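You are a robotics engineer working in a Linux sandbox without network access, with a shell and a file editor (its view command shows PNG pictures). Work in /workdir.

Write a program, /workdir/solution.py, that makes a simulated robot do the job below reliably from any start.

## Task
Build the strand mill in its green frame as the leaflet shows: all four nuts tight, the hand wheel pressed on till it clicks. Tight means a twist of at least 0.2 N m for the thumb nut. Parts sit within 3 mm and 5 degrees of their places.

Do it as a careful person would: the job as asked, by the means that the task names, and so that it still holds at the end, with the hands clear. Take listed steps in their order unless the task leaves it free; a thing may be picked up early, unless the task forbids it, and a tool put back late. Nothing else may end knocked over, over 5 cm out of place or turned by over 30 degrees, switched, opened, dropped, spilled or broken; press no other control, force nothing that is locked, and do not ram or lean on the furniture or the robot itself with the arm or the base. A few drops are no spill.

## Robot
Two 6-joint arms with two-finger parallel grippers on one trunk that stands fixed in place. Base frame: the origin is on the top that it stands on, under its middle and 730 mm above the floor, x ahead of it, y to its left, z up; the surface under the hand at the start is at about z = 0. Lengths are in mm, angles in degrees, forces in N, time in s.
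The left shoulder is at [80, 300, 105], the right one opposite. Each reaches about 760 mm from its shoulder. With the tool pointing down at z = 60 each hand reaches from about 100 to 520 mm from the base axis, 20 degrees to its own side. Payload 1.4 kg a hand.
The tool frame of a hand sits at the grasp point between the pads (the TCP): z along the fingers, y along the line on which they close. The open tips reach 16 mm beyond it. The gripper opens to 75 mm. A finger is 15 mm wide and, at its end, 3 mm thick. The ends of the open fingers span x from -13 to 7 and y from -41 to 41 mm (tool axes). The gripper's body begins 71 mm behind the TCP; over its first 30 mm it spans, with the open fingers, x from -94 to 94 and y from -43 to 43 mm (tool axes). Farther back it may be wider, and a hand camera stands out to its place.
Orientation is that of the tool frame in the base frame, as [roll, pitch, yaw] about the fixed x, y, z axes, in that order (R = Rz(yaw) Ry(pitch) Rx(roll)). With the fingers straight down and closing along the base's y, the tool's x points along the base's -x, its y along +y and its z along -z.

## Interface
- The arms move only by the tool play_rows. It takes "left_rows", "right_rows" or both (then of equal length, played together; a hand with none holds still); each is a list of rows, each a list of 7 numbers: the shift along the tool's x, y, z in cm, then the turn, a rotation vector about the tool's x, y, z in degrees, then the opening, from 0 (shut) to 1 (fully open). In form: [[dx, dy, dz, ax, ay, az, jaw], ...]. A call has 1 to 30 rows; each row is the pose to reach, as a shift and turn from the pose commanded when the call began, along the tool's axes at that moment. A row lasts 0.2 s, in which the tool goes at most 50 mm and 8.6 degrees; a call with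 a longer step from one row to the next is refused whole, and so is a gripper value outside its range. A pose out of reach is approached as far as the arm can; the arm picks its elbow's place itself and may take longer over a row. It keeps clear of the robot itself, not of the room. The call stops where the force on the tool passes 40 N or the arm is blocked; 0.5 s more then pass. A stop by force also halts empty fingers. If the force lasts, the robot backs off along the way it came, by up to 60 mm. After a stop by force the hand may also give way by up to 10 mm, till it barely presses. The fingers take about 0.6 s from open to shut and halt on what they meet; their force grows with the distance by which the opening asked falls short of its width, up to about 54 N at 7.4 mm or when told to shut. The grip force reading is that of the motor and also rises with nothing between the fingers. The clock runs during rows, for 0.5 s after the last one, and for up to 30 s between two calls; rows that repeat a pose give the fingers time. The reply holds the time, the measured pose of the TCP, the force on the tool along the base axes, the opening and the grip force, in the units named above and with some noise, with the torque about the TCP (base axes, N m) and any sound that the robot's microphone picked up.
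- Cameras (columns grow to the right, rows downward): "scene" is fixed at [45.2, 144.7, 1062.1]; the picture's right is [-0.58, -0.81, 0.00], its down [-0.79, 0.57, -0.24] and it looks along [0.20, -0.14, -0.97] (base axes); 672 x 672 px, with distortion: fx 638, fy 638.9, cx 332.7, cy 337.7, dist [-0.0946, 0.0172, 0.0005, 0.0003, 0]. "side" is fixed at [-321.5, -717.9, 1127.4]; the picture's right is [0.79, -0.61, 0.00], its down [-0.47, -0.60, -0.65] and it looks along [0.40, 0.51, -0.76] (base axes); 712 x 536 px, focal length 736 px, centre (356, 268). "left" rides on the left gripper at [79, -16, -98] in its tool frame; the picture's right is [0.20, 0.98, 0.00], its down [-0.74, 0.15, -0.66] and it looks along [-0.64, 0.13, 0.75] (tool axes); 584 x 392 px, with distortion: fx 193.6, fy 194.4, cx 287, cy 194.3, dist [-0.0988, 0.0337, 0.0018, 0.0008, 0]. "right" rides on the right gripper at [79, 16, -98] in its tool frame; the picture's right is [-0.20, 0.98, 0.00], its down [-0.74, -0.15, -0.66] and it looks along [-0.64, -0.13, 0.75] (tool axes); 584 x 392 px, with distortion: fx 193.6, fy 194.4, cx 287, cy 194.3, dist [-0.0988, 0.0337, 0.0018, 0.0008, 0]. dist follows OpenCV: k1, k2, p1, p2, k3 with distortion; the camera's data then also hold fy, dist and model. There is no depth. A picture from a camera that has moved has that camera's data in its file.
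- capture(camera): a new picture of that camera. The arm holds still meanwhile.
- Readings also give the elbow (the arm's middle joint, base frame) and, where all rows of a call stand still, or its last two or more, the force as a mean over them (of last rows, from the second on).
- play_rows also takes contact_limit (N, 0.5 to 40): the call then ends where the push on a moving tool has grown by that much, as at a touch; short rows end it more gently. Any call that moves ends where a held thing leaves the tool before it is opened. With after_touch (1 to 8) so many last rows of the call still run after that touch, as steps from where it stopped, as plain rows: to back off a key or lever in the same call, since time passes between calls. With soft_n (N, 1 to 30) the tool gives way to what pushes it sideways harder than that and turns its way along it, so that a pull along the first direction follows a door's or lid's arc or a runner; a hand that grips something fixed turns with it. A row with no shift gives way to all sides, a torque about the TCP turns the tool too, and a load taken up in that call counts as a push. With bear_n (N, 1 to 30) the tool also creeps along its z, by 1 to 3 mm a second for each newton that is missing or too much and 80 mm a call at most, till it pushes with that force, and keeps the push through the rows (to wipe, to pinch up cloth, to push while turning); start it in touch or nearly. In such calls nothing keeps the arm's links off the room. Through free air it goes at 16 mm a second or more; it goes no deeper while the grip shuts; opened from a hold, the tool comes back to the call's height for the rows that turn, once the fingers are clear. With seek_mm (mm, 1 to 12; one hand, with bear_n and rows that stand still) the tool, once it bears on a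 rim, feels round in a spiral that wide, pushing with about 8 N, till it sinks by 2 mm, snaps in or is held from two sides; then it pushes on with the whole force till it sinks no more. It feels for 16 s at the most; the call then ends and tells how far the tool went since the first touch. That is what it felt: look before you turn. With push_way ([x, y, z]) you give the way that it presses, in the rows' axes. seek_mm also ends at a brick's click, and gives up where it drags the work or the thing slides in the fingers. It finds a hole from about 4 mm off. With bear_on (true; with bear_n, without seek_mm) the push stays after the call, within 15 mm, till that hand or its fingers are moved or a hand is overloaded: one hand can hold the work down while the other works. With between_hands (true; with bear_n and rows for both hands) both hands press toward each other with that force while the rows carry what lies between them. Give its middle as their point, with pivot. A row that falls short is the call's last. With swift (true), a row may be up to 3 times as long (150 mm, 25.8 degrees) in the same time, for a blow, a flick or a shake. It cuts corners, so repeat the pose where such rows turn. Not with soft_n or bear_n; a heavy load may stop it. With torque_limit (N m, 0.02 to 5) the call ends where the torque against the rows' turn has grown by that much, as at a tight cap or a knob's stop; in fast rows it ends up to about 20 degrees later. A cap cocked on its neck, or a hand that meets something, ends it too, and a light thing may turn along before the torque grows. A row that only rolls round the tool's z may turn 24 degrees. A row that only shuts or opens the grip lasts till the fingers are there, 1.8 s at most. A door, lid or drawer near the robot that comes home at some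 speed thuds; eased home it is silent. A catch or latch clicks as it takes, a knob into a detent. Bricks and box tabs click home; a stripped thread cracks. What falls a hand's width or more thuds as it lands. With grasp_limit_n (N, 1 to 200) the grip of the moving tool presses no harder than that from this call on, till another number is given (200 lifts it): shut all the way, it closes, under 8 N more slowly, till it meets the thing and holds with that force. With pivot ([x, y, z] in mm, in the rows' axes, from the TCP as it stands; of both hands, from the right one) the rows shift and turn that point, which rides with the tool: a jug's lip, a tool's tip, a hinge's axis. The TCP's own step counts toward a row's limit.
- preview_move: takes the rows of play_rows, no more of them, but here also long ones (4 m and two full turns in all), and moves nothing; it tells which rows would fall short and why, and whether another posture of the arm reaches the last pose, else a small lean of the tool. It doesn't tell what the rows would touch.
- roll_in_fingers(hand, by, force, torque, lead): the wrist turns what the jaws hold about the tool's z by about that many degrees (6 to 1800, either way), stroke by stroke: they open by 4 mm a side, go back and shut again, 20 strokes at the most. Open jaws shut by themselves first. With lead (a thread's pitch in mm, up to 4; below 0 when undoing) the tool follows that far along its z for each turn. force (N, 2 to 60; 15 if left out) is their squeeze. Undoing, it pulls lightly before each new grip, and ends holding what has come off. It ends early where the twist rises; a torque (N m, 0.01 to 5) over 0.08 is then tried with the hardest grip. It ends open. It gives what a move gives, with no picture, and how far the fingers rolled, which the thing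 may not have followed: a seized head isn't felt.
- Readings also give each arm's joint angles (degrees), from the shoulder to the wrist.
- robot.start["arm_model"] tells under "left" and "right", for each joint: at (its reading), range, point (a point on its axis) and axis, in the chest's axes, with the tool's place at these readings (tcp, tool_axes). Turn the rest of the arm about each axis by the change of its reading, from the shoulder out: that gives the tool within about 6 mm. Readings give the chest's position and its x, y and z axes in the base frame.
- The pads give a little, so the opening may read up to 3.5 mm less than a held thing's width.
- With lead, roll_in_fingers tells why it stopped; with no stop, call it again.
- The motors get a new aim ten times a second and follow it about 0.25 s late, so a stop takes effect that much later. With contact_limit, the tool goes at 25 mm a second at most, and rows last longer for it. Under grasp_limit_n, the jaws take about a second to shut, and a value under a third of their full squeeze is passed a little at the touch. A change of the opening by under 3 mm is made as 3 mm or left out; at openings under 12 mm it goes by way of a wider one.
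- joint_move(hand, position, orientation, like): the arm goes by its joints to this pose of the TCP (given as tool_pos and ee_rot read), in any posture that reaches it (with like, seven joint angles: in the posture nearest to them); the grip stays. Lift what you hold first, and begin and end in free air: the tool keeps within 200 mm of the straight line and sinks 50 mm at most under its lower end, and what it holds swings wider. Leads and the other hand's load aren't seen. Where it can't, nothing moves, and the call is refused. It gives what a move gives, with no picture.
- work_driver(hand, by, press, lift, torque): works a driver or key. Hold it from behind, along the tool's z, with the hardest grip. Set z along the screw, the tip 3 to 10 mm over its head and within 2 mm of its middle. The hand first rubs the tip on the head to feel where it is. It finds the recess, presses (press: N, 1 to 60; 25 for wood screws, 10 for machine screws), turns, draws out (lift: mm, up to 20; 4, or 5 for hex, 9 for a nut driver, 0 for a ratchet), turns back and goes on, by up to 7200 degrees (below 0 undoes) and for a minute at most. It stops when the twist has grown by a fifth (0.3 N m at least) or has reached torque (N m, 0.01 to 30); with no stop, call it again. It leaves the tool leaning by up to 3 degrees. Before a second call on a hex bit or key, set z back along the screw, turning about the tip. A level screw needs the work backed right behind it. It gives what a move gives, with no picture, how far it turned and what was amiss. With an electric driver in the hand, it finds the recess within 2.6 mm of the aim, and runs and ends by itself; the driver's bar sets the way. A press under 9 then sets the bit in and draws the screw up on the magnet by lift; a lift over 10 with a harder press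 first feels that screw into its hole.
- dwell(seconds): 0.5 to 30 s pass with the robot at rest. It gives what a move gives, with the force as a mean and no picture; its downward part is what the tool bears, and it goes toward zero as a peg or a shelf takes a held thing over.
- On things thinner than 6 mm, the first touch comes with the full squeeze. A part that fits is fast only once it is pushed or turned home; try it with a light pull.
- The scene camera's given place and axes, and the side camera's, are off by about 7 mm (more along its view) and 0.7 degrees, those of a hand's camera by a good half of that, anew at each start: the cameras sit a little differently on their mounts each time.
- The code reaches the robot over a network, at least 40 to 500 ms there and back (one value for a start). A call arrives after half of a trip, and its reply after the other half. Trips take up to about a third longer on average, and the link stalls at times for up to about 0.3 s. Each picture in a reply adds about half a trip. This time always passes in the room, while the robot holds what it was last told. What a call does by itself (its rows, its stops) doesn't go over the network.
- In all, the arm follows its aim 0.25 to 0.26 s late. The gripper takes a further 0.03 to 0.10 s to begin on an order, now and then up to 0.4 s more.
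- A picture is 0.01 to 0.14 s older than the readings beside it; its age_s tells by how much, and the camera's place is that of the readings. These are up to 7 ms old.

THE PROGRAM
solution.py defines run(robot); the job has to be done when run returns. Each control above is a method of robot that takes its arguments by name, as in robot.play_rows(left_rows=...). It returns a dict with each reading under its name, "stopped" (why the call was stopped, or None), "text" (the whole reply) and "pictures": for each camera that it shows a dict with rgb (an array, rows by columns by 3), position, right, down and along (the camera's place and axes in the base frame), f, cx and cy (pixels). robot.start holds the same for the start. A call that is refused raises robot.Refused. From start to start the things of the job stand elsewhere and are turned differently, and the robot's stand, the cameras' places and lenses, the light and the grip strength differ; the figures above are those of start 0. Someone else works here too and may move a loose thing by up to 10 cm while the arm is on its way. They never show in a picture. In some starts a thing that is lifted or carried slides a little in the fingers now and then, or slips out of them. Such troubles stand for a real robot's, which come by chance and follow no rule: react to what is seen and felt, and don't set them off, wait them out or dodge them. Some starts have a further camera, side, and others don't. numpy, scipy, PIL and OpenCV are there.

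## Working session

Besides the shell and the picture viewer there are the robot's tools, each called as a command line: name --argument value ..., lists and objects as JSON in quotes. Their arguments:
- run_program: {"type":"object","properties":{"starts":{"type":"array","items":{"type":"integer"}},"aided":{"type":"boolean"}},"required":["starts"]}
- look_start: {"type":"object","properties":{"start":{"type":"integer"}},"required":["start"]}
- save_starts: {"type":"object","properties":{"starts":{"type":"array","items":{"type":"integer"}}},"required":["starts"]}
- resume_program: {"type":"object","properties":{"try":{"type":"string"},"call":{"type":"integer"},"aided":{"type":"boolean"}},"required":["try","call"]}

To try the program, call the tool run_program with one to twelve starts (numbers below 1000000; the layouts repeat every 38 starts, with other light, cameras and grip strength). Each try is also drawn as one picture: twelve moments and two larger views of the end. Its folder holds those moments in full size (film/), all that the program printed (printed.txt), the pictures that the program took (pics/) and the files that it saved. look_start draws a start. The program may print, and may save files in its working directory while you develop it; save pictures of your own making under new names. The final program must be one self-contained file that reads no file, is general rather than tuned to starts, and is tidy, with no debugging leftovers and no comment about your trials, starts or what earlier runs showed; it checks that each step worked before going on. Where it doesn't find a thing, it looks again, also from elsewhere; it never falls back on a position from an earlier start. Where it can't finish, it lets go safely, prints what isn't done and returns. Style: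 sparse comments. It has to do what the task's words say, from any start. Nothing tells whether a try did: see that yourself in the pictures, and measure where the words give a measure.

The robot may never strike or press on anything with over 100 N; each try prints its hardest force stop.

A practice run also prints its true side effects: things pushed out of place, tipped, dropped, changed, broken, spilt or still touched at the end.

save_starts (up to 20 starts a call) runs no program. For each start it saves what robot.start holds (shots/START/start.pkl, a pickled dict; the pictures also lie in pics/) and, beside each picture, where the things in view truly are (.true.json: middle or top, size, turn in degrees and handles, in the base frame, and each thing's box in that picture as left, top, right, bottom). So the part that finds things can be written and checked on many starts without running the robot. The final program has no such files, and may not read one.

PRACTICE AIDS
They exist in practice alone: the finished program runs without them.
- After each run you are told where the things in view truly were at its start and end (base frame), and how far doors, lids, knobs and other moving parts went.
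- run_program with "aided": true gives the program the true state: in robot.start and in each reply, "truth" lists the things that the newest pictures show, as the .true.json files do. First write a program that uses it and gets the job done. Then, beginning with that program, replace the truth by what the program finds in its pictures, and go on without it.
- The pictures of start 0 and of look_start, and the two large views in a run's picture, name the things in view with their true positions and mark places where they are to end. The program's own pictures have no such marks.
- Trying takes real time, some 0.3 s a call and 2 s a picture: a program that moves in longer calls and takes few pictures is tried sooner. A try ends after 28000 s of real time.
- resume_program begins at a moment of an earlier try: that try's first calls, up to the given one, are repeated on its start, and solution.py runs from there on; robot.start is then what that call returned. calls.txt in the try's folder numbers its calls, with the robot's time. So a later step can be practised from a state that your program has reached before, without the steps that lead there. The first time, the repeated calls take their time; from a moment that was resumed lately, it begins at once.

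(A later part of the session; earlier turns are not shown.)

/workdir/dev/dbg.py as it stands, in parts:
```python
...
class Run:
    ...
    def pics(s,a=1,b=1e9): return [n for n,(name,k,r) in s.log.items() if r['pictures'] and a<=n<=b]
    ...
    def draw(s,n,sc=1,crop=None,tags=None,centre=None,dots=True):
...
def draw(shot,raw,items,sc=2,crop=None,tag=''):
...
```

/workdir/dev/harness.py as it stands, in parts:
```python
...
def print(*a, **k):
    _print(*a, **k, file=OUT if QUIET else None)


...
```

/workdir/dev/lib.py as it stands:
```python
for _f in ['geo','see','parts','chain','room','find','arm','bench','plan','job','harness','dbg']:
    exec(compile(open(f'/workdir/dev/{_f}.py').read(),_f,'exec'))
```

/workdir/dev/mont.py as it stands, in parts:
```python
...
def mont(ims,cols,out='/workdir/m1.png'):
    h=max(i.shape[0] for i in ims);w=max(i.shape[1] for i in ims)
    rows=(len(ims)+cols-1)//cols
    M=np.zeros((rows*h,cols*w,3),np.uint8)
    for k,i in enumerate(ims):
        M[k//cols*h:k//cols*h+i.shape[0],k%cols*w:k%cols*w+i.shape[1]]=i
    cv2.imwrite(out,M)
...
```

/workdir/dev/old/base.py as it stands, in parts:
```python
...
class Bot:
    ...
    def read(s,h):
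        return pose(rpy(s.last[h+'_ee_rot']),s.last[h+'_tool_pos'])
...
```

run_program --starts '[1,2,3,4,5,6,7,8]' --aided true

```text
start 1: the program ran to its end; ended at 1775 s after 911 calls; force stops 0; side effects: none; picture: runs/023_start1/film.png
truly, at the start (base frame, mm): brass bearing block middle [171.0, 30.0, 13.0], turned -66.0 degrees; black spacer block middle [427.0, 75.0, 16.0], turned 49.0 degrees; brass bearing block middle [341.0, 169.0, 13.0], turned -119.0 degrees; brass bearing block middle [225.0, 134.0, 13.0], turned 13.0 degrees; black spacer block middle [96.0, 22.0, 16.0], turned -149.0 degrees; brass bearing block middle [425.0, 214.0, 13.0], turned -82.0 degrees; steel roller middle [253.0, 334.0, 25.0], turned 0.0 degrees; red rubber roller middle [317.0, 345.0, 25.0], turned 0.0 degrees; clamp bar middle [365.0, -146.0, 18.0], turned -90.0 degrees; clamp bar middle [365.0, -204.0, 18.0], turned -90.0 degrees; blue strand guide middle [335.0, -310.0, 46.0], turned -90.0 degrees; thumb nut middle [189.0, -294.0, 8.0], turned -147.0 degrees; thumb nut middle [423.0, -9.0, 8.0], turned 77.0 degrees; thumb nut middle [244.0, -107.0, 8.0], turned 5.0 degrees; thumb nut middle [278.0, -304.0, 8.0], turned 15.0 degrees; wooden hand wheel middle [102.0, -119.0, 16.0], turned -178.0 degrees
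truly, at the end (base frame, mm): brass bearing block middle [335.0, -35.0, 58.0], turned 90.0 degrees; black spacer block middle [335.0, 55.0, 87.0], turned 90.0 degrees; brass bearing block middle [335.0, 55.0, 115.0], turned -90.0 degrees; brass bearing block middle [335.0, 55.0, 58.0], turned 90.0 degrees; black spacer block middle [335.0, -35.0, 87.0], turned 90.0 degrees; brass bearing block middle [335.0, -35.0, 115.0], turned -90.0 degrees; steel roller middle [335.0, -1.0, 71.0], turned 180.0 degrees; red rubber roller middle [335.0, 10.0, 102.0], turned 180.0 degrees; clamp bar middle [335.0, 56.0, 132.0], turned -90.0 degrees; clamp bar middle [336.0, -36.0, 132.0], turned -90.0 degrees; blue strand guide middle [335.0, -310.0, 46.0], turned -90.0 degrees; thumb nut middle [361.0, -35.0, 144.0], turned -110.0 degrees; thumb nut middle [309.0, 55.0, 144.0], turned 125.0 degrees; thumb nut middle [361.0, 55.0, 144.0], turned 70.0 degrees; thumb nut middle [309.0, -35.0, 144.0], turned 67.0 degrees; wooden hand wheel middle [206.0, -257.0, 16.0], turned -134.0 degrees
set down brass block [-195.8   -46.03] -5 81
set down spacer block [-169.43   78.69] -5 212
peck left clamp bar [-0.   -1.85  0.  ] 1.3 394
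peck front right thumb nut [-0.59 -0.42  0.  ] -0.8 539
slid hand wheel 910 [ 0.3  -0.25 -1.83 -1.58 -1.5   1.34]
!stopped 911 stopped in row 12 (right hand): the held thing left the tool; the commanded pose is now the measured
!sound 911 thud
placed 14
911 lution.py", line 903, in run
    raise Trouble(f"the {self.name} arm was stopped: {self.reply['stopped']}")
<run_path>.Trouble: the right arm was stopped: stopped in row 12 (right hand): the held thing left the tool; the commanded pose is now the measured one

calls 911 cpu 106

start 2: the program ran to its end; ended at 1605 s after 833 calls; force stops 0; side effects: none; picture: runs/023_start2/film.png
truly, at the start (base frame, mm): brass bearing block middle [434.0, 122.0, 13.0], turned -44.0 degrees; black spacer block middle [218.0, 12.0, 16.0], turned 135.0 degrees; brass bearing block middle [395.0, 69.0, 13.0], turned -75.0 degrees; brass bearing block middle [126.0, 199.0, 13.0], turned 156.0 degrees; black spacer block middle [197.0, 216.0, 16.0], turned 43.0 degrees; brass bearing block middle [266.0, 72.0, 13.0], turned -121.0 degrees; steel roller middle [253.0, 234.0, 25.0], turned 0.0 degrees; red rubber roller middle [317.0, 245.0, 25.0], turned 0.0 degrees; clamp bar middle [365.0, -246.0, 18.0], turned -90.0 degrees; clamp bar middle [365.0, -304.0, 18.0], turned -90.0 degrees; blue strand guide middle [335.0, -410.0, 46.0], turned -90.0 degrees; thumb nut middle [143.0, -104.0, 8.0], turned 18.0 degrees; thumb nut middle [348.0, 77.0, 8.0], turned -86.0 degrees; thumb nut middle [281.0, -356.0, 8.0], turned -56.0 degrees; thumb nut middle [218.0, -92.0, 8.0], turned 145.0 degrees; wooden hand wheel middle [417.0, -420.0, 16.0], turned 51.0 degrees
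truly, at the end (base frame, mm): brass bearing block middle [335.0, -45.0, 58.0], turned -90.0 degrees; black spacer block middle [335.0, -135.0, 87.0], turned 90.0 degrees; brass bearing block middle [335.0, -45.0, 115.0], turned -90.0 degrees; brass bearing block middle [335.0, -135.0, 58.0], turned 90.0 degrees; black spacer block middle [335.0, -45.0, 87.0], turned -90.0 degrees; brass bearing block middle [335.0, -135.0, 115.0], turned 90.0 degrees; steel roller middle [335.0, -102.0, 71.0], turned 180.0 degrees; red rubber roller middle [335.0, -91.0, 102.0], turned -180.0 degrees; clamp bar middle [335.0, -45.0, 132.0], turned -91.0 degrees; clamp bar middle [335.0, -134.0, 132.0], turned -90.0 degrees; blue strand guide middle [335.0, -410.0, 46.0], turned -90.0 degrees; thumb nut middle [309.0, -45.0, 144.0], turned -44.0 degrees; thumb nut middle [361.0, -45.0, 144.0], turned -137.0 degrees; thumb nut middle [361.0, -135.0, 144.0], turned -17.0 degrees; thumb nut middle [309.0, -135.0, 144.0], turned 63.0 degrees; wooden hand wheel middle [417.0, -420.0, 16.0], turned 51.0 degrees
set down brass block [-211.83   52.13] -3 96
gone thumb nut [ 14.39 165.23   8.  ] -0.17 379
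peck front right thumb nut [-1.35 -0.74  0.  ] -0.9 402
peck front right thumb nut [-0.83 -0.39  0.  ] -0.6 407
peck front right thumb nut [-0.77  0.03  0.  ] -0.8 410
placed 14
833  ~~~~~~~~~~^^^^^^^
  File "solution.py", line 1769, in fetch
    self.pick(move)
    ~~~~~~~~~^^^^^^
  File "solution.py", line 1542, in pick
    raise Trouble(f"the {part.kind.name} is not where it was")
<run_path>.Trouble: the hand wheel is not where it was

calls 833 cpu 61

start 3: the program ran to its end; ended at 581 s after 347 calls; force stops 0; side effects: none; picture: runs/023_start3/film.png
truly, at the start (base frame, mm): brass bearing block middle [383.0, 419.0, 13.0], turned -139.0 degrees; black spacer block middle [166.0, 208.0, 16.0], turned -63.0 degrees; brass bearing block middle [457.0, 274.0, 13.0], turned -147.0 degrees; brass bearing block middle [462.0, 202.0, 13.0], turned 20.0 degrees; black spacer block middle [501.0, 235.0, 16.0], turned 53.0 degrees; brass bearing block middle [571.0, 242.0, 13.0], turned -102.0 degrees; steel roller middle [557.0, 411.0, 25.0], turned -45.0 degrees; red rubber roller middle [610.0, 373.0, 25.0], turned -45.0 degrees; clamp bar middle [296.0, -8.0, 18.0], turned -135.0 degrees; clamp bar middle [255.0, -49.0, 18.0], turned -135.0 degrees; blue strand guide middle [159.0, -103.0, 46.0], turned -135.0 degrees; thumb nut middle [190.0, 360.0, 8.0], turned 107.0 degrees; thumb nut middle [303.0, 338.0, 8.0], turned 9.0 degrees; thumb nut middle [205.0, -216.0, 8.0], turned -92.0 degrees; thumb nut middle [254.0, 172.0, 8.0], turned 159.0 degrees; wooden hand wheel middle [87.0, 121.0, 16.0], turned -98.0 degrees
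truly, at the end (base frame, mm): brass bearing block middle [353.0, 92.0, 58.0], turned -135.0 degrees; black spacer block middle [417.0, 155.0, 87.0], turned -135.0 degrees; brass bearing block middle [354.0, 92.0, 115.0], turned -135.0 degrees; brass bearing block middle [417.0, 155.0, 58.0], turned 45.0 degrees; black spacer block middle [354.0, 92.0, 87.0], turned 45.0 degrees; brass bearing block middle [571.0, 242.0, 13.0], turned -102.0 degrees; steel roller middle [377.0, 115.0, 71.0], turned 135.0 degrees; red rubber roller middle [385.0, 123.0, 102.0], turned 135.0 degrees; clamp bar middle [296.0, -8.0, 18.0], turned -135.0 degrees; clamp bar middle [253.0, -46.0, 18.0], turned -136.0 degrees; blue strand guide middle [159.0, -103.0, 46.0], turned -135.0 degrees; thumb nut middle [190.0, 360.0, 8.0], turned 107.0 degrees; thumb nut middle [303.0, 338.0, 8.0], turned 9.0 degrees; thumb nut middle [205.0, -216.0, 8.0], turned -92.0 degrees; thumb nut middle [254.0, 172.0, 8.0], turned 159.0 degrees; wooden hand wheel middle [87.0, 121.0, 16.0], turned -98.0 degrees
gone brass block [ 42.53 210.38  13.  ] -0.23 132
gone thumb nut [-306.34   25.44    8.  ] 0.00 175
gone thumb nut [-306.1    26.02    8.  ] -0.02 187
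gone thumb nut [-305.56   25.85    8.  ] -0.03 200
gone thumb nut [-211.9   94.     8. ] 0.11 206
slid spacer block 220 [-1.33 -0.02 -1.92  0.18  0.42  0.28]
gone brass block [ 46.1  214.76  13.  ] -0.17 271
gone brass block [ 47.7  214.04  13.  ] -0.22 303
gone brass block [ 47.71 214.13  13.  ] -0.20 307
gone brass block [ 47.8  214.03  13.  ] -0.19 311
gone brass block [ 47.72 214.12  13.  ] -0.19 315
gone brass block [ 47.71 214.11  13.  ] -0.17 319
gone brass block [ 47.77 214.06  13.  ] -0.19 323
gone brass block [ 47.66 214.09  13.  ] -0.20 327
gone brass block [ 47.7  214.04  13.  ] -0.19 331
gone brass block [ 47.68 214.06  13.  ] -0.20 335
gone brass block [ 47.78 214.02  13.  ] -0.17 339
gone brass block [ 47.71 214.09  13.  ] -0.20 343
gone brass block [ 47.74 214.03  13.  ] -0.21 347
placed 7
347 ove = self.with_grip(self.fetch(empty), empty)
                          ~~~~~~~~~~^^^^^^^
  File "solution.py", line 1772, in fetch
    raise Trouble(f"no {empty[0].kind.name} stays where it is seen")
<run_path>.Trouble: no brass block stays where it is seen

calls 347 cpu 42

start 4: the program ran to its end; ended at 377 s after 190 calls; force stops 0; side effects: none; picture: runs/023_start4/film.png
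truly, at the start (base frame, mm): brass bearing block middle [283.0, -14.0, 13.0], turned 134.0 degrees; black spacer block middle [443.0, 13.0, 16.0], turned -7.0 degrees; brass bearing block middle [341.0, 252.0, 13.0], turned -84.0 degrees; brass bearing block middle [433.0, 88.0, 13.0], turned -9.0 degrees; black spacer block middle [502.0, 403.0, 16.0], turned -126.0 degrees; brass bearing block middle [432.0, 296.0, 13.0], turned -72.0 degrees; steel roller middle [253.0, 434.0, 25.0], turned 0.0 degrees; red rubber roller middle [317.0, 445.0, 25.0], turned 0.0 degrees; clamp bar middle [365.0, -46.0, 18.0], turned -90.0 degrees; clamp bar middle [365.0, -104.0, 18.0], turned -90.0 degrees; blue strand guide middle [335.0, -210.0, 46.0], turned -90.0 degrees; thumb nut middle [224.0, 245.0, 8.0], turned -168.0 degrees; thumb nut middle [207.0, -237.0, 8.0], turned 31.0 degrees; thumb nut middle [47.0, -150.0, 8.0], turned 86.0 degrees; thumb nut middle [462.0, -172.0, 8.0], turned -126.0 degrees; wooden hand wheel middle [477.0, -243.0, 16.0], turned 168.0 degrees
truly, at the end (base frame, mm): brass bearing block middle [335.0, 65.0, 58.0], turned 90.0 degrees; black spacer block middle [443.0, 13.0, 16.0], turned -7.0 degrees; brass bearing block middle [341.0, 252.0, 13.0], turned -84.0 degrees; brass bearing block middle [335.0, 155.0, 58.0], turned 90.0 degrees; black spacer block middle [502.0, 403.0, 16.0], turned -126.0 degrees; brass bearing block middle [432.0, 296.0, 13.0], turned -72.0 degrees; steel roller middle [146.0, -58.0, 15.0], turned -60.0 degrees; red rubber roller middle [317.0, 445.0, 25.0], turned 0.0 degrees; clamp bar middle [365.0, -46.0, 18.0], turned -90.0 degrees; clamp bar middle [365.0, -104.0, 18.0], turned -90.0 degrees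; blue strand guide middle [335.0, -210.0, 46.0], turned -90.0 degrees; thumb nut middle [224.0, 245.0, 8.0], turned -168.0 degrees; thumb nut middle [207.0, -237.0, 8.0], turned 31.0 degrees; thumb nut middle [47.0, -150.0, 8.0], turned 86.0 degrees; thumb nut middle [462.0, -172.0, 8.0], turned -126.0 degrees; wooden hand wheel middle [477.0, -243.0, 16.0], turned 168.0 degrees
slid brass block 70 [ 3.14  0.06  5.23  0.05  5.4  -0.12]
peck lower right brass block [ 0.38 -0.18  0.  ] -3.4 78
set down steel roller [-179.91 -163.18] -3 117
mirage steel roller [-179.91 -163.18   15.  ] 124
placed 2
190  in advance
    move = self.with_grip(self.fetch(empty), empty)
                          ~~~~~~~~~~^^^^^^^
  File "solution.py", line 1759, in fetch
    raise Trouble(f"no {empty[0].kind.name} is to be seen")
<run_path>.Trouble: no steel roller is to be seen

calls 190 cpu 18

start 5: the program ran to its end; ended at 358 s after 209 calls; force stops 0; side effects: none; picture: runs/023_start5/film.png
truly, at the start (base frame, mm): brass bearing block middle [162.0, 188.0, 13.0], turned -76.0 degrees; black spacer block middle [429.0, -55.0, 16.0], turned 8.0 degrees; brass bearing block middle [410.0, 230.0, 13.0], turned -71.0 degrees; brass bearing block middle [393.0, 320.0, 13.0], turned 120.0 degrees; black spacer block middle [214.0, 34.0, 16.0], turned -168.0 degrees; brass bearing block middle [263.0, 269.0, 13.0], turned -128.0 degrees; steel roller middle [253.0, 384.0, 25.0], turned 0.0 degrees; red rubber roller middle [317.0, 395.0, 25.0], turned 0.0 degrees; clamp bar middle [365.0, -96.0, 18.0], turned -90.0 degrees; clamp bar middle [365.0, -154.0, 18.0], turned -90.0 degrees; blue strand guide middle [335.0, -260.0, 46.0], turned -90.0 degrees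; thumb nut middle [451.0, -208.0, 8.0], turned -44.0 degrees; thumb nut middle [298.0, -348.0, 8.0], turned 6.0 degrees; thumb nut middle [259.0, -227.0, 8.0], turned 45.0 degrees; thumb nut middle [185.0, 92.0, 8.0], turned -119.0 degrees; wooden hand wheel middle [248.0, -71.0, 16.0], turned 91.0 degrees
truly, at the end (base frame, mm): brass bearing block middle [335.0, 15.0, 58.0], turned -90.0 degrees; black spacer block middle [335.0, 15.0, 87.0], turned 90.0 degrees; brass bearing block middle [410.0, 230.0, 13.0], turned -71.0 degrees; brass bearing block middle [335.0, 105.0, 58.0], turned 90.0 degrees; black spacer block middle [335.0, 105.0, 87.0], turned -90.0 degrees; brass bearing block middle [263.0, 269.0, 13.0], turned -128.0 degrees; steel roller middle [335.0, 50.0, 71.0], turned -180.0 degrees; red rubber roller middle [317.0, 394.0, 25.0], turned 180.0 degrees; clamp bar middle [365.0, -96.0, 18.0], turned -90.0 degrees; clamp bar middle [365.0, -154.0, 18.0], turned -90.0 degrees; blue strand guide middle [335.0, -260.0, 46.0], turned -90.0 degrees; thumb nut middle [451.0, -208.0, 8.0], turned -44.0 degrees; thumb nut middle [298.0, -348.0, 8.0], turned 6.0 degrees; thumb nut middle [259.0, -227.0, 8.0], turned 45.0 degrees; thumb nut middle [185.0, 92.0, 8.0], turned -119.0 degrees; wooden hand wheel middle [248.0, -71.0, 16.0], turned 91.0 degrees
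peck left spacer block [ 0.13 -0.27  0.  ] -3.2 150
!stopped 209 stopped in row 4 (left hand): the held thing left the tool; the commanded pose is now the measured o
placed 5
209 "solution.py", line 903, in run
    raise Trouble(f"the {self.name} arm was stopped: {self.reply['stopped']}")
<run_path>.Trouble: the left arm was stopped: stopped in row 4 (left hand): the held thing left the tool; the commanded pose is now the measured one

calls 209 cpu 17

start 6: the program ran to its end; ended at 65 s after 28 calls; force stops 0; side effects: none; picture: runs/023_start6/film.png
truly, at the start (base frame, mm): brass bearing block middle [463.0, 211.0, 13.0], turned -123.0 degrees; brass bearing block middle [283.0, 307.0, 13.0], turned -60.0 degrees; brass bearing block middle [192.0, 173.0, 13.0], turned 66.0 degrees; black spacer block middle [89.0, 42.0, 16.0], turned 113.0 degrees; brass bearing block middle [398.0, 242.0, 13.0], turned -61.0 degrees; steel roller middle [253.0, 434.0, 25.0], turned 0.0 degrees; red rubber roller middle [317.0, 445.0, 25.0], turned 0.0 degrees; clamp bar middle [365.0, -46.0, 18.0], turned -90.0 degrees; clamp bar middle [365.0, -104.0, 18.0], turned -90.0 degrees; blue strand guide middle [335.0, -210.0, 46.0], turned -90.0 degrees; thumb nut middle [199.0, 241.0, 8.0], turned 136.0 degrees; thumb nut middle [461.0, 9.0, 8.0], turned -106.0 degrees; thumb nut middle [427.0, 138.0, 8.0], turned 138.0 degrees; thumb nut middle [215.0, 41.0, 8.0], turned 57.0 degrees; wooden hand wheel middle [105.0, -84.0, 16.0], turned 95.0 degrees; leaflet middle [602.0, 112.0, 133.0], turned -92.0 degrees
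truly, at the end (base frame, mm): brass bearing block middle [463.0, 211.0, 13.0], turned -123.0 degrees; black spacer block middle [174.0, 417.0, 16.0], turned -83.0 degrees; brass bearing block middle [283.0, 307.0, 13.0], turned -60.0 degrees; brass bearing block middle [98.0, 161.0, 13.0], turned 69.0 degrees; black spacer block middle [89.0, 42.0, 16.0], turned 113.0 degrees; brass bearing block middle [398.0, 242.0, 13.0], turned -61.0 degrees; steel roller middle [253.0, 434.0, 25.0], turned 0.0 degrees; red rubber roller middle [317.0, 445.0, 25.0], turned 0.0 degrees; clamp bar middle [365.0, -46.0, 18.0], turned -90.0 degrees; clamp bar middle [365.0, -104.0, 18.0], turned -90.0 degrees; blue strand guide middle [335.0, -210.0, 46.0], turned -90.0 degrees; thumb nut middle [199.0, 241.0, 8.0], turned 136.0 degrees; thumb nut middle [461.0, 9.0, 8.0], turned -106.0 degrees; thumb nut middle [427.0, 138.0, 8.0], turned 138.0 degrees; thumb nut middle [215.0, 41.0, 8.0], turned 57.0 degrees; wooden hand wheel middle [105.0, -84.0, 16.0], turned 95.0 degrees
placed 0
28 ~~~~~~~~~~^^^^^^^
  File "solution.py", line 1769, in fetch
    self.pick(move)
    ~~~~~~~~~^^^^^^
  File "solution.py", line 1542, in pick
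    raise Trouble(f"the {part.kind.name} is not where it was")
<run_path>.Trouble: the brass block is not where it was

calls 28 cpu 7

start 7: the program ran to its end; ended at 124 s after 64 calls; force stops 0; side effects: none; picture: runs/023_start7/film.png
truly, at the start (base frame, mm): brass bearing block middle [202.0, -88.0, 13.0], turned -110.0 degrees; black spacer block middle [428.0, 343.0, 16.0], turned -171.0 degrees; brass bearing block middle [429.0, 100.0, 13.0], turned -65.0 degrees; brass bearing block middle [303.0, 203.0, 13.0], turned -142.0 degrees; black spacer block middle [384.0, 188.0, 16.0], turned 155.0 degrees; brass bearing block middle [237.0, 184.0, 13.0], turned -127.0 degrees; steel roller middle [253.0, 384.0, 25.0], turned 0.0 degrees; red rubber roller middle [317.0, 395.0, 25.0], turned 0.0 degrees; clamp bar middle [365.0, -96.0, 18.0], turned -90.0 degrees; clamp bar middle [365.0, -154.0, 18.0], turned -90.0 degrees; blue strand guide middle [335.0, -260.0, 46.0], turned -90.0 degrees; thumb nut middle [121.0, -99.0, 8.0], turned 48.0 degrees; thumb nut middle [492.0, -231.0, 8.0], turned 48.0 degrees; thumb nut middle [317.0, -327.0, 8.0], turned -150.0 degrees; thumb nut middle [136.0, -49.0, 8.0], turned 18.0 degrees; wooden hand wheel middle [153.0, -171.0, 16.0], turned 68.0 degrees
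truly, at the end (base frame, mm): brass bearing block middle [335.0, 105.0, 58.0], turned -90.0 degrees; black spacer block middle [428.0, 343.0, 16.0], turned -171.0 degrees; brass bearing block middle [429.0, 100.0, 13.0], turned -65.0 degrees; brass bearing block middle [338.0, 269.0, 13.0], turned -126.0 degrees; black spacer block middle [384.0, 188.0, 16.0], turned 155.0 degrees; brass bearing block middle [237.0, 184.0, 13.0], turned -127.0 degrees; steel roller middle [253.0, 384.0, 25.0], turned 0.0 degrees; red rubber roller middle [317.0, 395.0, 25.0], turned 0.0 degrees; clamp bar middle [365.0, -96.0, 18.0], turned -90.0 degrees; clamp bar middle [365.0, -154.0, 18.0], turned -90.0 degrees; blue strand guide middle [335.0, -260.0, 46.0], turned -90.0 degrees; thumb nut middle [121.0, -99.0, 8.0], turned 48.0 degrees; thumb nut middle [492.0, -231.0, 8.0], turned 48.0 degrees; thumb nut middle [317.0, -327.0, 8.0], turned -150.0 degrees; thumb nut middle [136.0, -49.0, 8.0], turned 18.0 degrees; wooden hand wheel middle [153.0, -171.0, 16.0], turned 68.0 degrees
placed 1
64 ~~~~~~~~~~^^^^^^^
  File "solution.py", line 1769, in fetch
    self.pick(move)
    ~~~~~~~~~^^^^^^
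  File "solution.py", line 1542, in pick
    raise Trouble(f"the {part.kind.name} is not where it was")
<run_path>.Trouble: the brass block is not where it was

calls 64 cpu 9

start 8: the program ran to its end; ended at 368 s after 254 calls; force stops 0; side effects: none; picture: runs/023_start8/film.png
truly, at the start (base frame, mm): brass bearing block middle [204.0, 147.0, 13.0], turned -18.0 degrees; black spacer block middle [80.0, 31.0, 16.0], turned 96.0 degrees; brass bearing block middle [427.0, 162.0, 13.0], turned -77.0 degrees; brass bearing block middle [243.0, 210.0, 13.0], turned -139.0 degrees; black spacer block middle [353.0, 135.0, 16.0], turned 112.0 degrees; brass bearing block middle [302.0, 142.0, 13.0], turned -105.0 degrees; steel roller middle [253.0, 334.0, 25.0], turned 0.0 degrees; red rubber roller middle [317.0, 345.0, 25.0], turned 0.0 degrees; clamp bar middle [365.0, -146.0, 18.0], turned -90.0 degrees; clamp bar middle [365.0, -204.0, 18.0], turned -90.0 degrees; blue strand guide middle [335.0, -310.0, 46.0], turned -90.0 degrees; thumb nut middle [212.0, -5.0, 8.0], turned -124.0 degrees; thumb nut middle [146.0, -157.0, 8.0], turned 114.0 degrees; thumb nut middle [272.0, -111.0, 8.0], turned 152.0 degrees; thumb nut middle [475.0, -214.0, 8.0], turned -71.0 degrees; wooden hand wheel middle [404.0, -81.0, 16.0], turned -131.0 degrees
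truly, at the end (base frame, mm): brass bearing block middle [335.0, -35.0, 58.0], turned -90.0 degrees; black spacer block middle [335.0, -35.0, 87.0], turned -90.0 degrees; brass bearing block middle [401.0, 164.0, 13.0], turned -61.0 degrees; brass bearing block middle [335.0, 55.0, 58.0], turned -90.0 degrees; black spacer block middle [335.0, 55.0, 87.0], turned 90.0 degrees; brass bearing block middle [335.0, 55.0, 115.0], turned -90.0 degrees; steel roller middle [335.0, -2.0, 71.0], turned -180.0 degrees; red rubber roller middle [335.0, 9.0, 102.0], turned -180.0 degrees; clamp bar middle [365.0, -146.0, 18.0], turned -90.0 degrees; clamp bar middle [365.0, -204.0, 18.0], turned -90.0 degrees; blue strand guide middle [335.0, -310.0, 46.0], turned -90.0 degrees; thumb nut middle [212.0, -5.0, 8.0], turned -124.0 degrees; thumb nut middle [146.0, -157.0, 8.0], turned 114.0 degrees; thumb nut middle [272.0, -111.0, 8.0], turned 152.0 degrees; thumb nut middle [475.0, -214.0, 8.0], turned -71.0 degrees; wooden hand wheel middle [404.0, -81.0, 16.0], turned -131.0 degrees
!stopped 254 stopped in row 4 (left hand): the held thing left the tool; the commanded pose is now the measured o
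placed 7
254 "solution.py", line 903, in run
    raise Trouble(f"the {self.name} arm was stopped: {self.reply['stopped']}")
<run_path>.Trouble: the left arm was stopped: stopped in row 4 (left hand): the held thing left the tool; the commanded pose is now the measured one

calls 254 cpu 21
```

```bash
cd /workdir/dev; for s in 1 5 8; do echo == $s; grep -v -E "^(  File|    |Traceback|<run)" ../runs/023_start$s/out.txt | tail -12 | head -7 | cut -c1-170; done; echo == 2;  grep -v -E "^(  File|    |Traceback|<run)" ../runs/023_start2/out.txt | tail -12 | head -7| cut -c1-170; echo == 3; grep -n -B4 "gone brass.* 307" ../runs/023_start3/out.txt | cut -c1-170; python3 - <<'E'
exec(open('lib.py').read())
for st,n in((1,911),(5,209),(8,254)):
    R=Run(23,st)
    for m in range(n-3,n+1):
        name,k,r=R.log[m];h='left' if 'left_rows' in k else 'right'
        if name=='play_rows':print(st,m,len(k[h+'_rows']),r['time_s'],r[h+'_tool_pos'],r[h+'_finger_gap'],r[h+'_finger_force'])
E
```

```text
== 1
  locate hand wheel 0.54 a0.82 n121 s1.1 True 905 [-0.02  0.04 -1.22] [-0.19 -0.23 -0.2   0.09  0.11 -0.09]
  locate hand wheel 0.44 a0.84 n108 s0.6 True 907 [ 0.24  0.53 -1.33] [-0.03 -0.11 -0.03  0.04  0.1  -0.04]
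  gap 51.8 54 51.6
  grip 0.31 n65 s1.5 910 [-0.64 -0.09 -0.66 -0.16 -0.1   0.14] free 0.49 n102 [ 0.3  -0.25 -1.83 -1.58 -1.5   1.34]
>> slid hand wheel 910 [ 0.3  -0.25 -1.83 -1.58 -1.5   1.34]
>> !stopped 911 stopped in row 12 (right hand): the held thing left the tool; the commanded pose is now the measured
>> !sound 911 thud
== 5
  locate red roller 0.44 a0.77 n109 s0.1 True 202 [0.01 0.16 0.09] [ 0.02  0.01 -0.03  0.   -0.01  0.  ]
  holder 0.40 a0.73 n267 s0.3 True [-0.05 -0.2  -0.09]
  locate red roller 0.48 a0.79 n114 s0.2 True 205 [0.02 0.24 0.03] [ 0.03  0.   -0.   -0.    0.01  0.  ]
  holder 0.40 a0.73 n273 s0.5 True [-0.08  0.03 -0.01]
  locate red roller 0.44 a0.83 n113 s0.6 True 207 [ 0.06 -0.18  0.03] [ 0.02  0.    0.11 -0.01 -0.    0.  ]
  gap 28.8 30 54.8
>> !stopped 209 stopped in row 4 (left hand): the held thing left the tool; the commanded pose is now the measured o
== 8
plan brass block [ 91.33 152.24  13.  ] left upper right brass block 6 9.0
  locate brass block 0.87 a0.83 n132 s1.0 True 246 [-2.46  0.62 -0.45] [-0.26 -0.   -0.39  0.07 -0.02 -0.04]
  locate brass block 0.85 a0.84 n135 s0.6 True 248 [-0.19  0.31 -0.07] [-0.09 -0.   -0.13  0.04  0.02 -0.02]
  locate brass block 0.85 a0.84 n142 s0.6 True 250 [-0.11  0.36 -0.13] [-0.11  0.   -0.18  0.01 -0.03 -0.01]
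  gap 18.2 18.8 49.9
  grip 0.71 n100 s0.4 253 [-0.01  0.04 -0.14 -0.06 -0.03  0.  ] free 0.73 n102 [ 0.25  0.01 -0.13 -0.41 -0.96 -0.16]
>> !stopped 254 stopped in row 4 (left hand): the held thing left the tool; the commanded pose is now the measured o
== 2
  check 0.59 n67 [ 0.06 -0.29  0.1 ] 829
# 829 done t=1598
plan hand wheel [  81.23 -329.57   24.5 ] right hand wheel 10 0.0
  recognise [('hand ', '0.77 96 0.00 1.0')]
  locate hand wheel 0.75 a0.85 n111 s1.6 True 831 [ 0.62 -0.43 -2.26] [-0.16  0.02 -1.    0.07 -0.08 -0.  ]
plan hand wheel [  80.7 -329.9   24.5] right hand wheel 10 0.0
  locate hand wheel 0.00 a0.00 n0 s0.0 False 833 [ 0.  0. -0.] [-0.  0.  0. -0. -0.  0.]
== 3
259->> gone brass block [ 47.7  214.04  13.  ] -0.22 303
260-part brass block [ 47.71 214.13  13.  ] -147 -1.0 0.69
261-plan brass block [ 47.71 214.13  13.  ] left upper left brass block 4 6.0
262-  recognise []
263:>> gone brass block [ 47.71 214.13  13.  ] -0.20 307
1 908 3 1769.5 [101.2, -126.7, 35.4] 51.8 51.6
1 909 5 1771.3 [102.2, -127.4, 67.0] 51.8 51.6
1 911 30 1775.0 [251.7, -189.2, 187.5] 0.0 38.1
5 206 4 352.6 [316.3, 394.3, 33.8] 46.0 0.1
5 208 3 355.1 [316.2, 394.4, 33.0] 28.8 54.8
5 209 4 357.5 [317.4, 392.6, 64.6] 0.0 43.0
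8 251 3 363.8 [423.1, 159.4, 30.1] 18.2 49.9
8 252 5 365.5 [422.7, 159.5, 59.8] 18.2 50.2
8 254 29 367.6 [390.6, 147.6, 121.1] 0.0 38.1
```

```bash
cd /workdir/dev; python3 - <<'E'
exec(open('lib.py').read())
ims=[]
for st,ns in((2,None),(3,[307,175]),(4,[70,122,124])):
    R=Run(23,st)
    for n in ns or R.pics()[-3:]:
        if R.log[n][2]['pictures']:ims.append(R.draw(n,0.9))
        else:print('no',st,n)
mont(ims,3)
E
```

```text
(no output)
```

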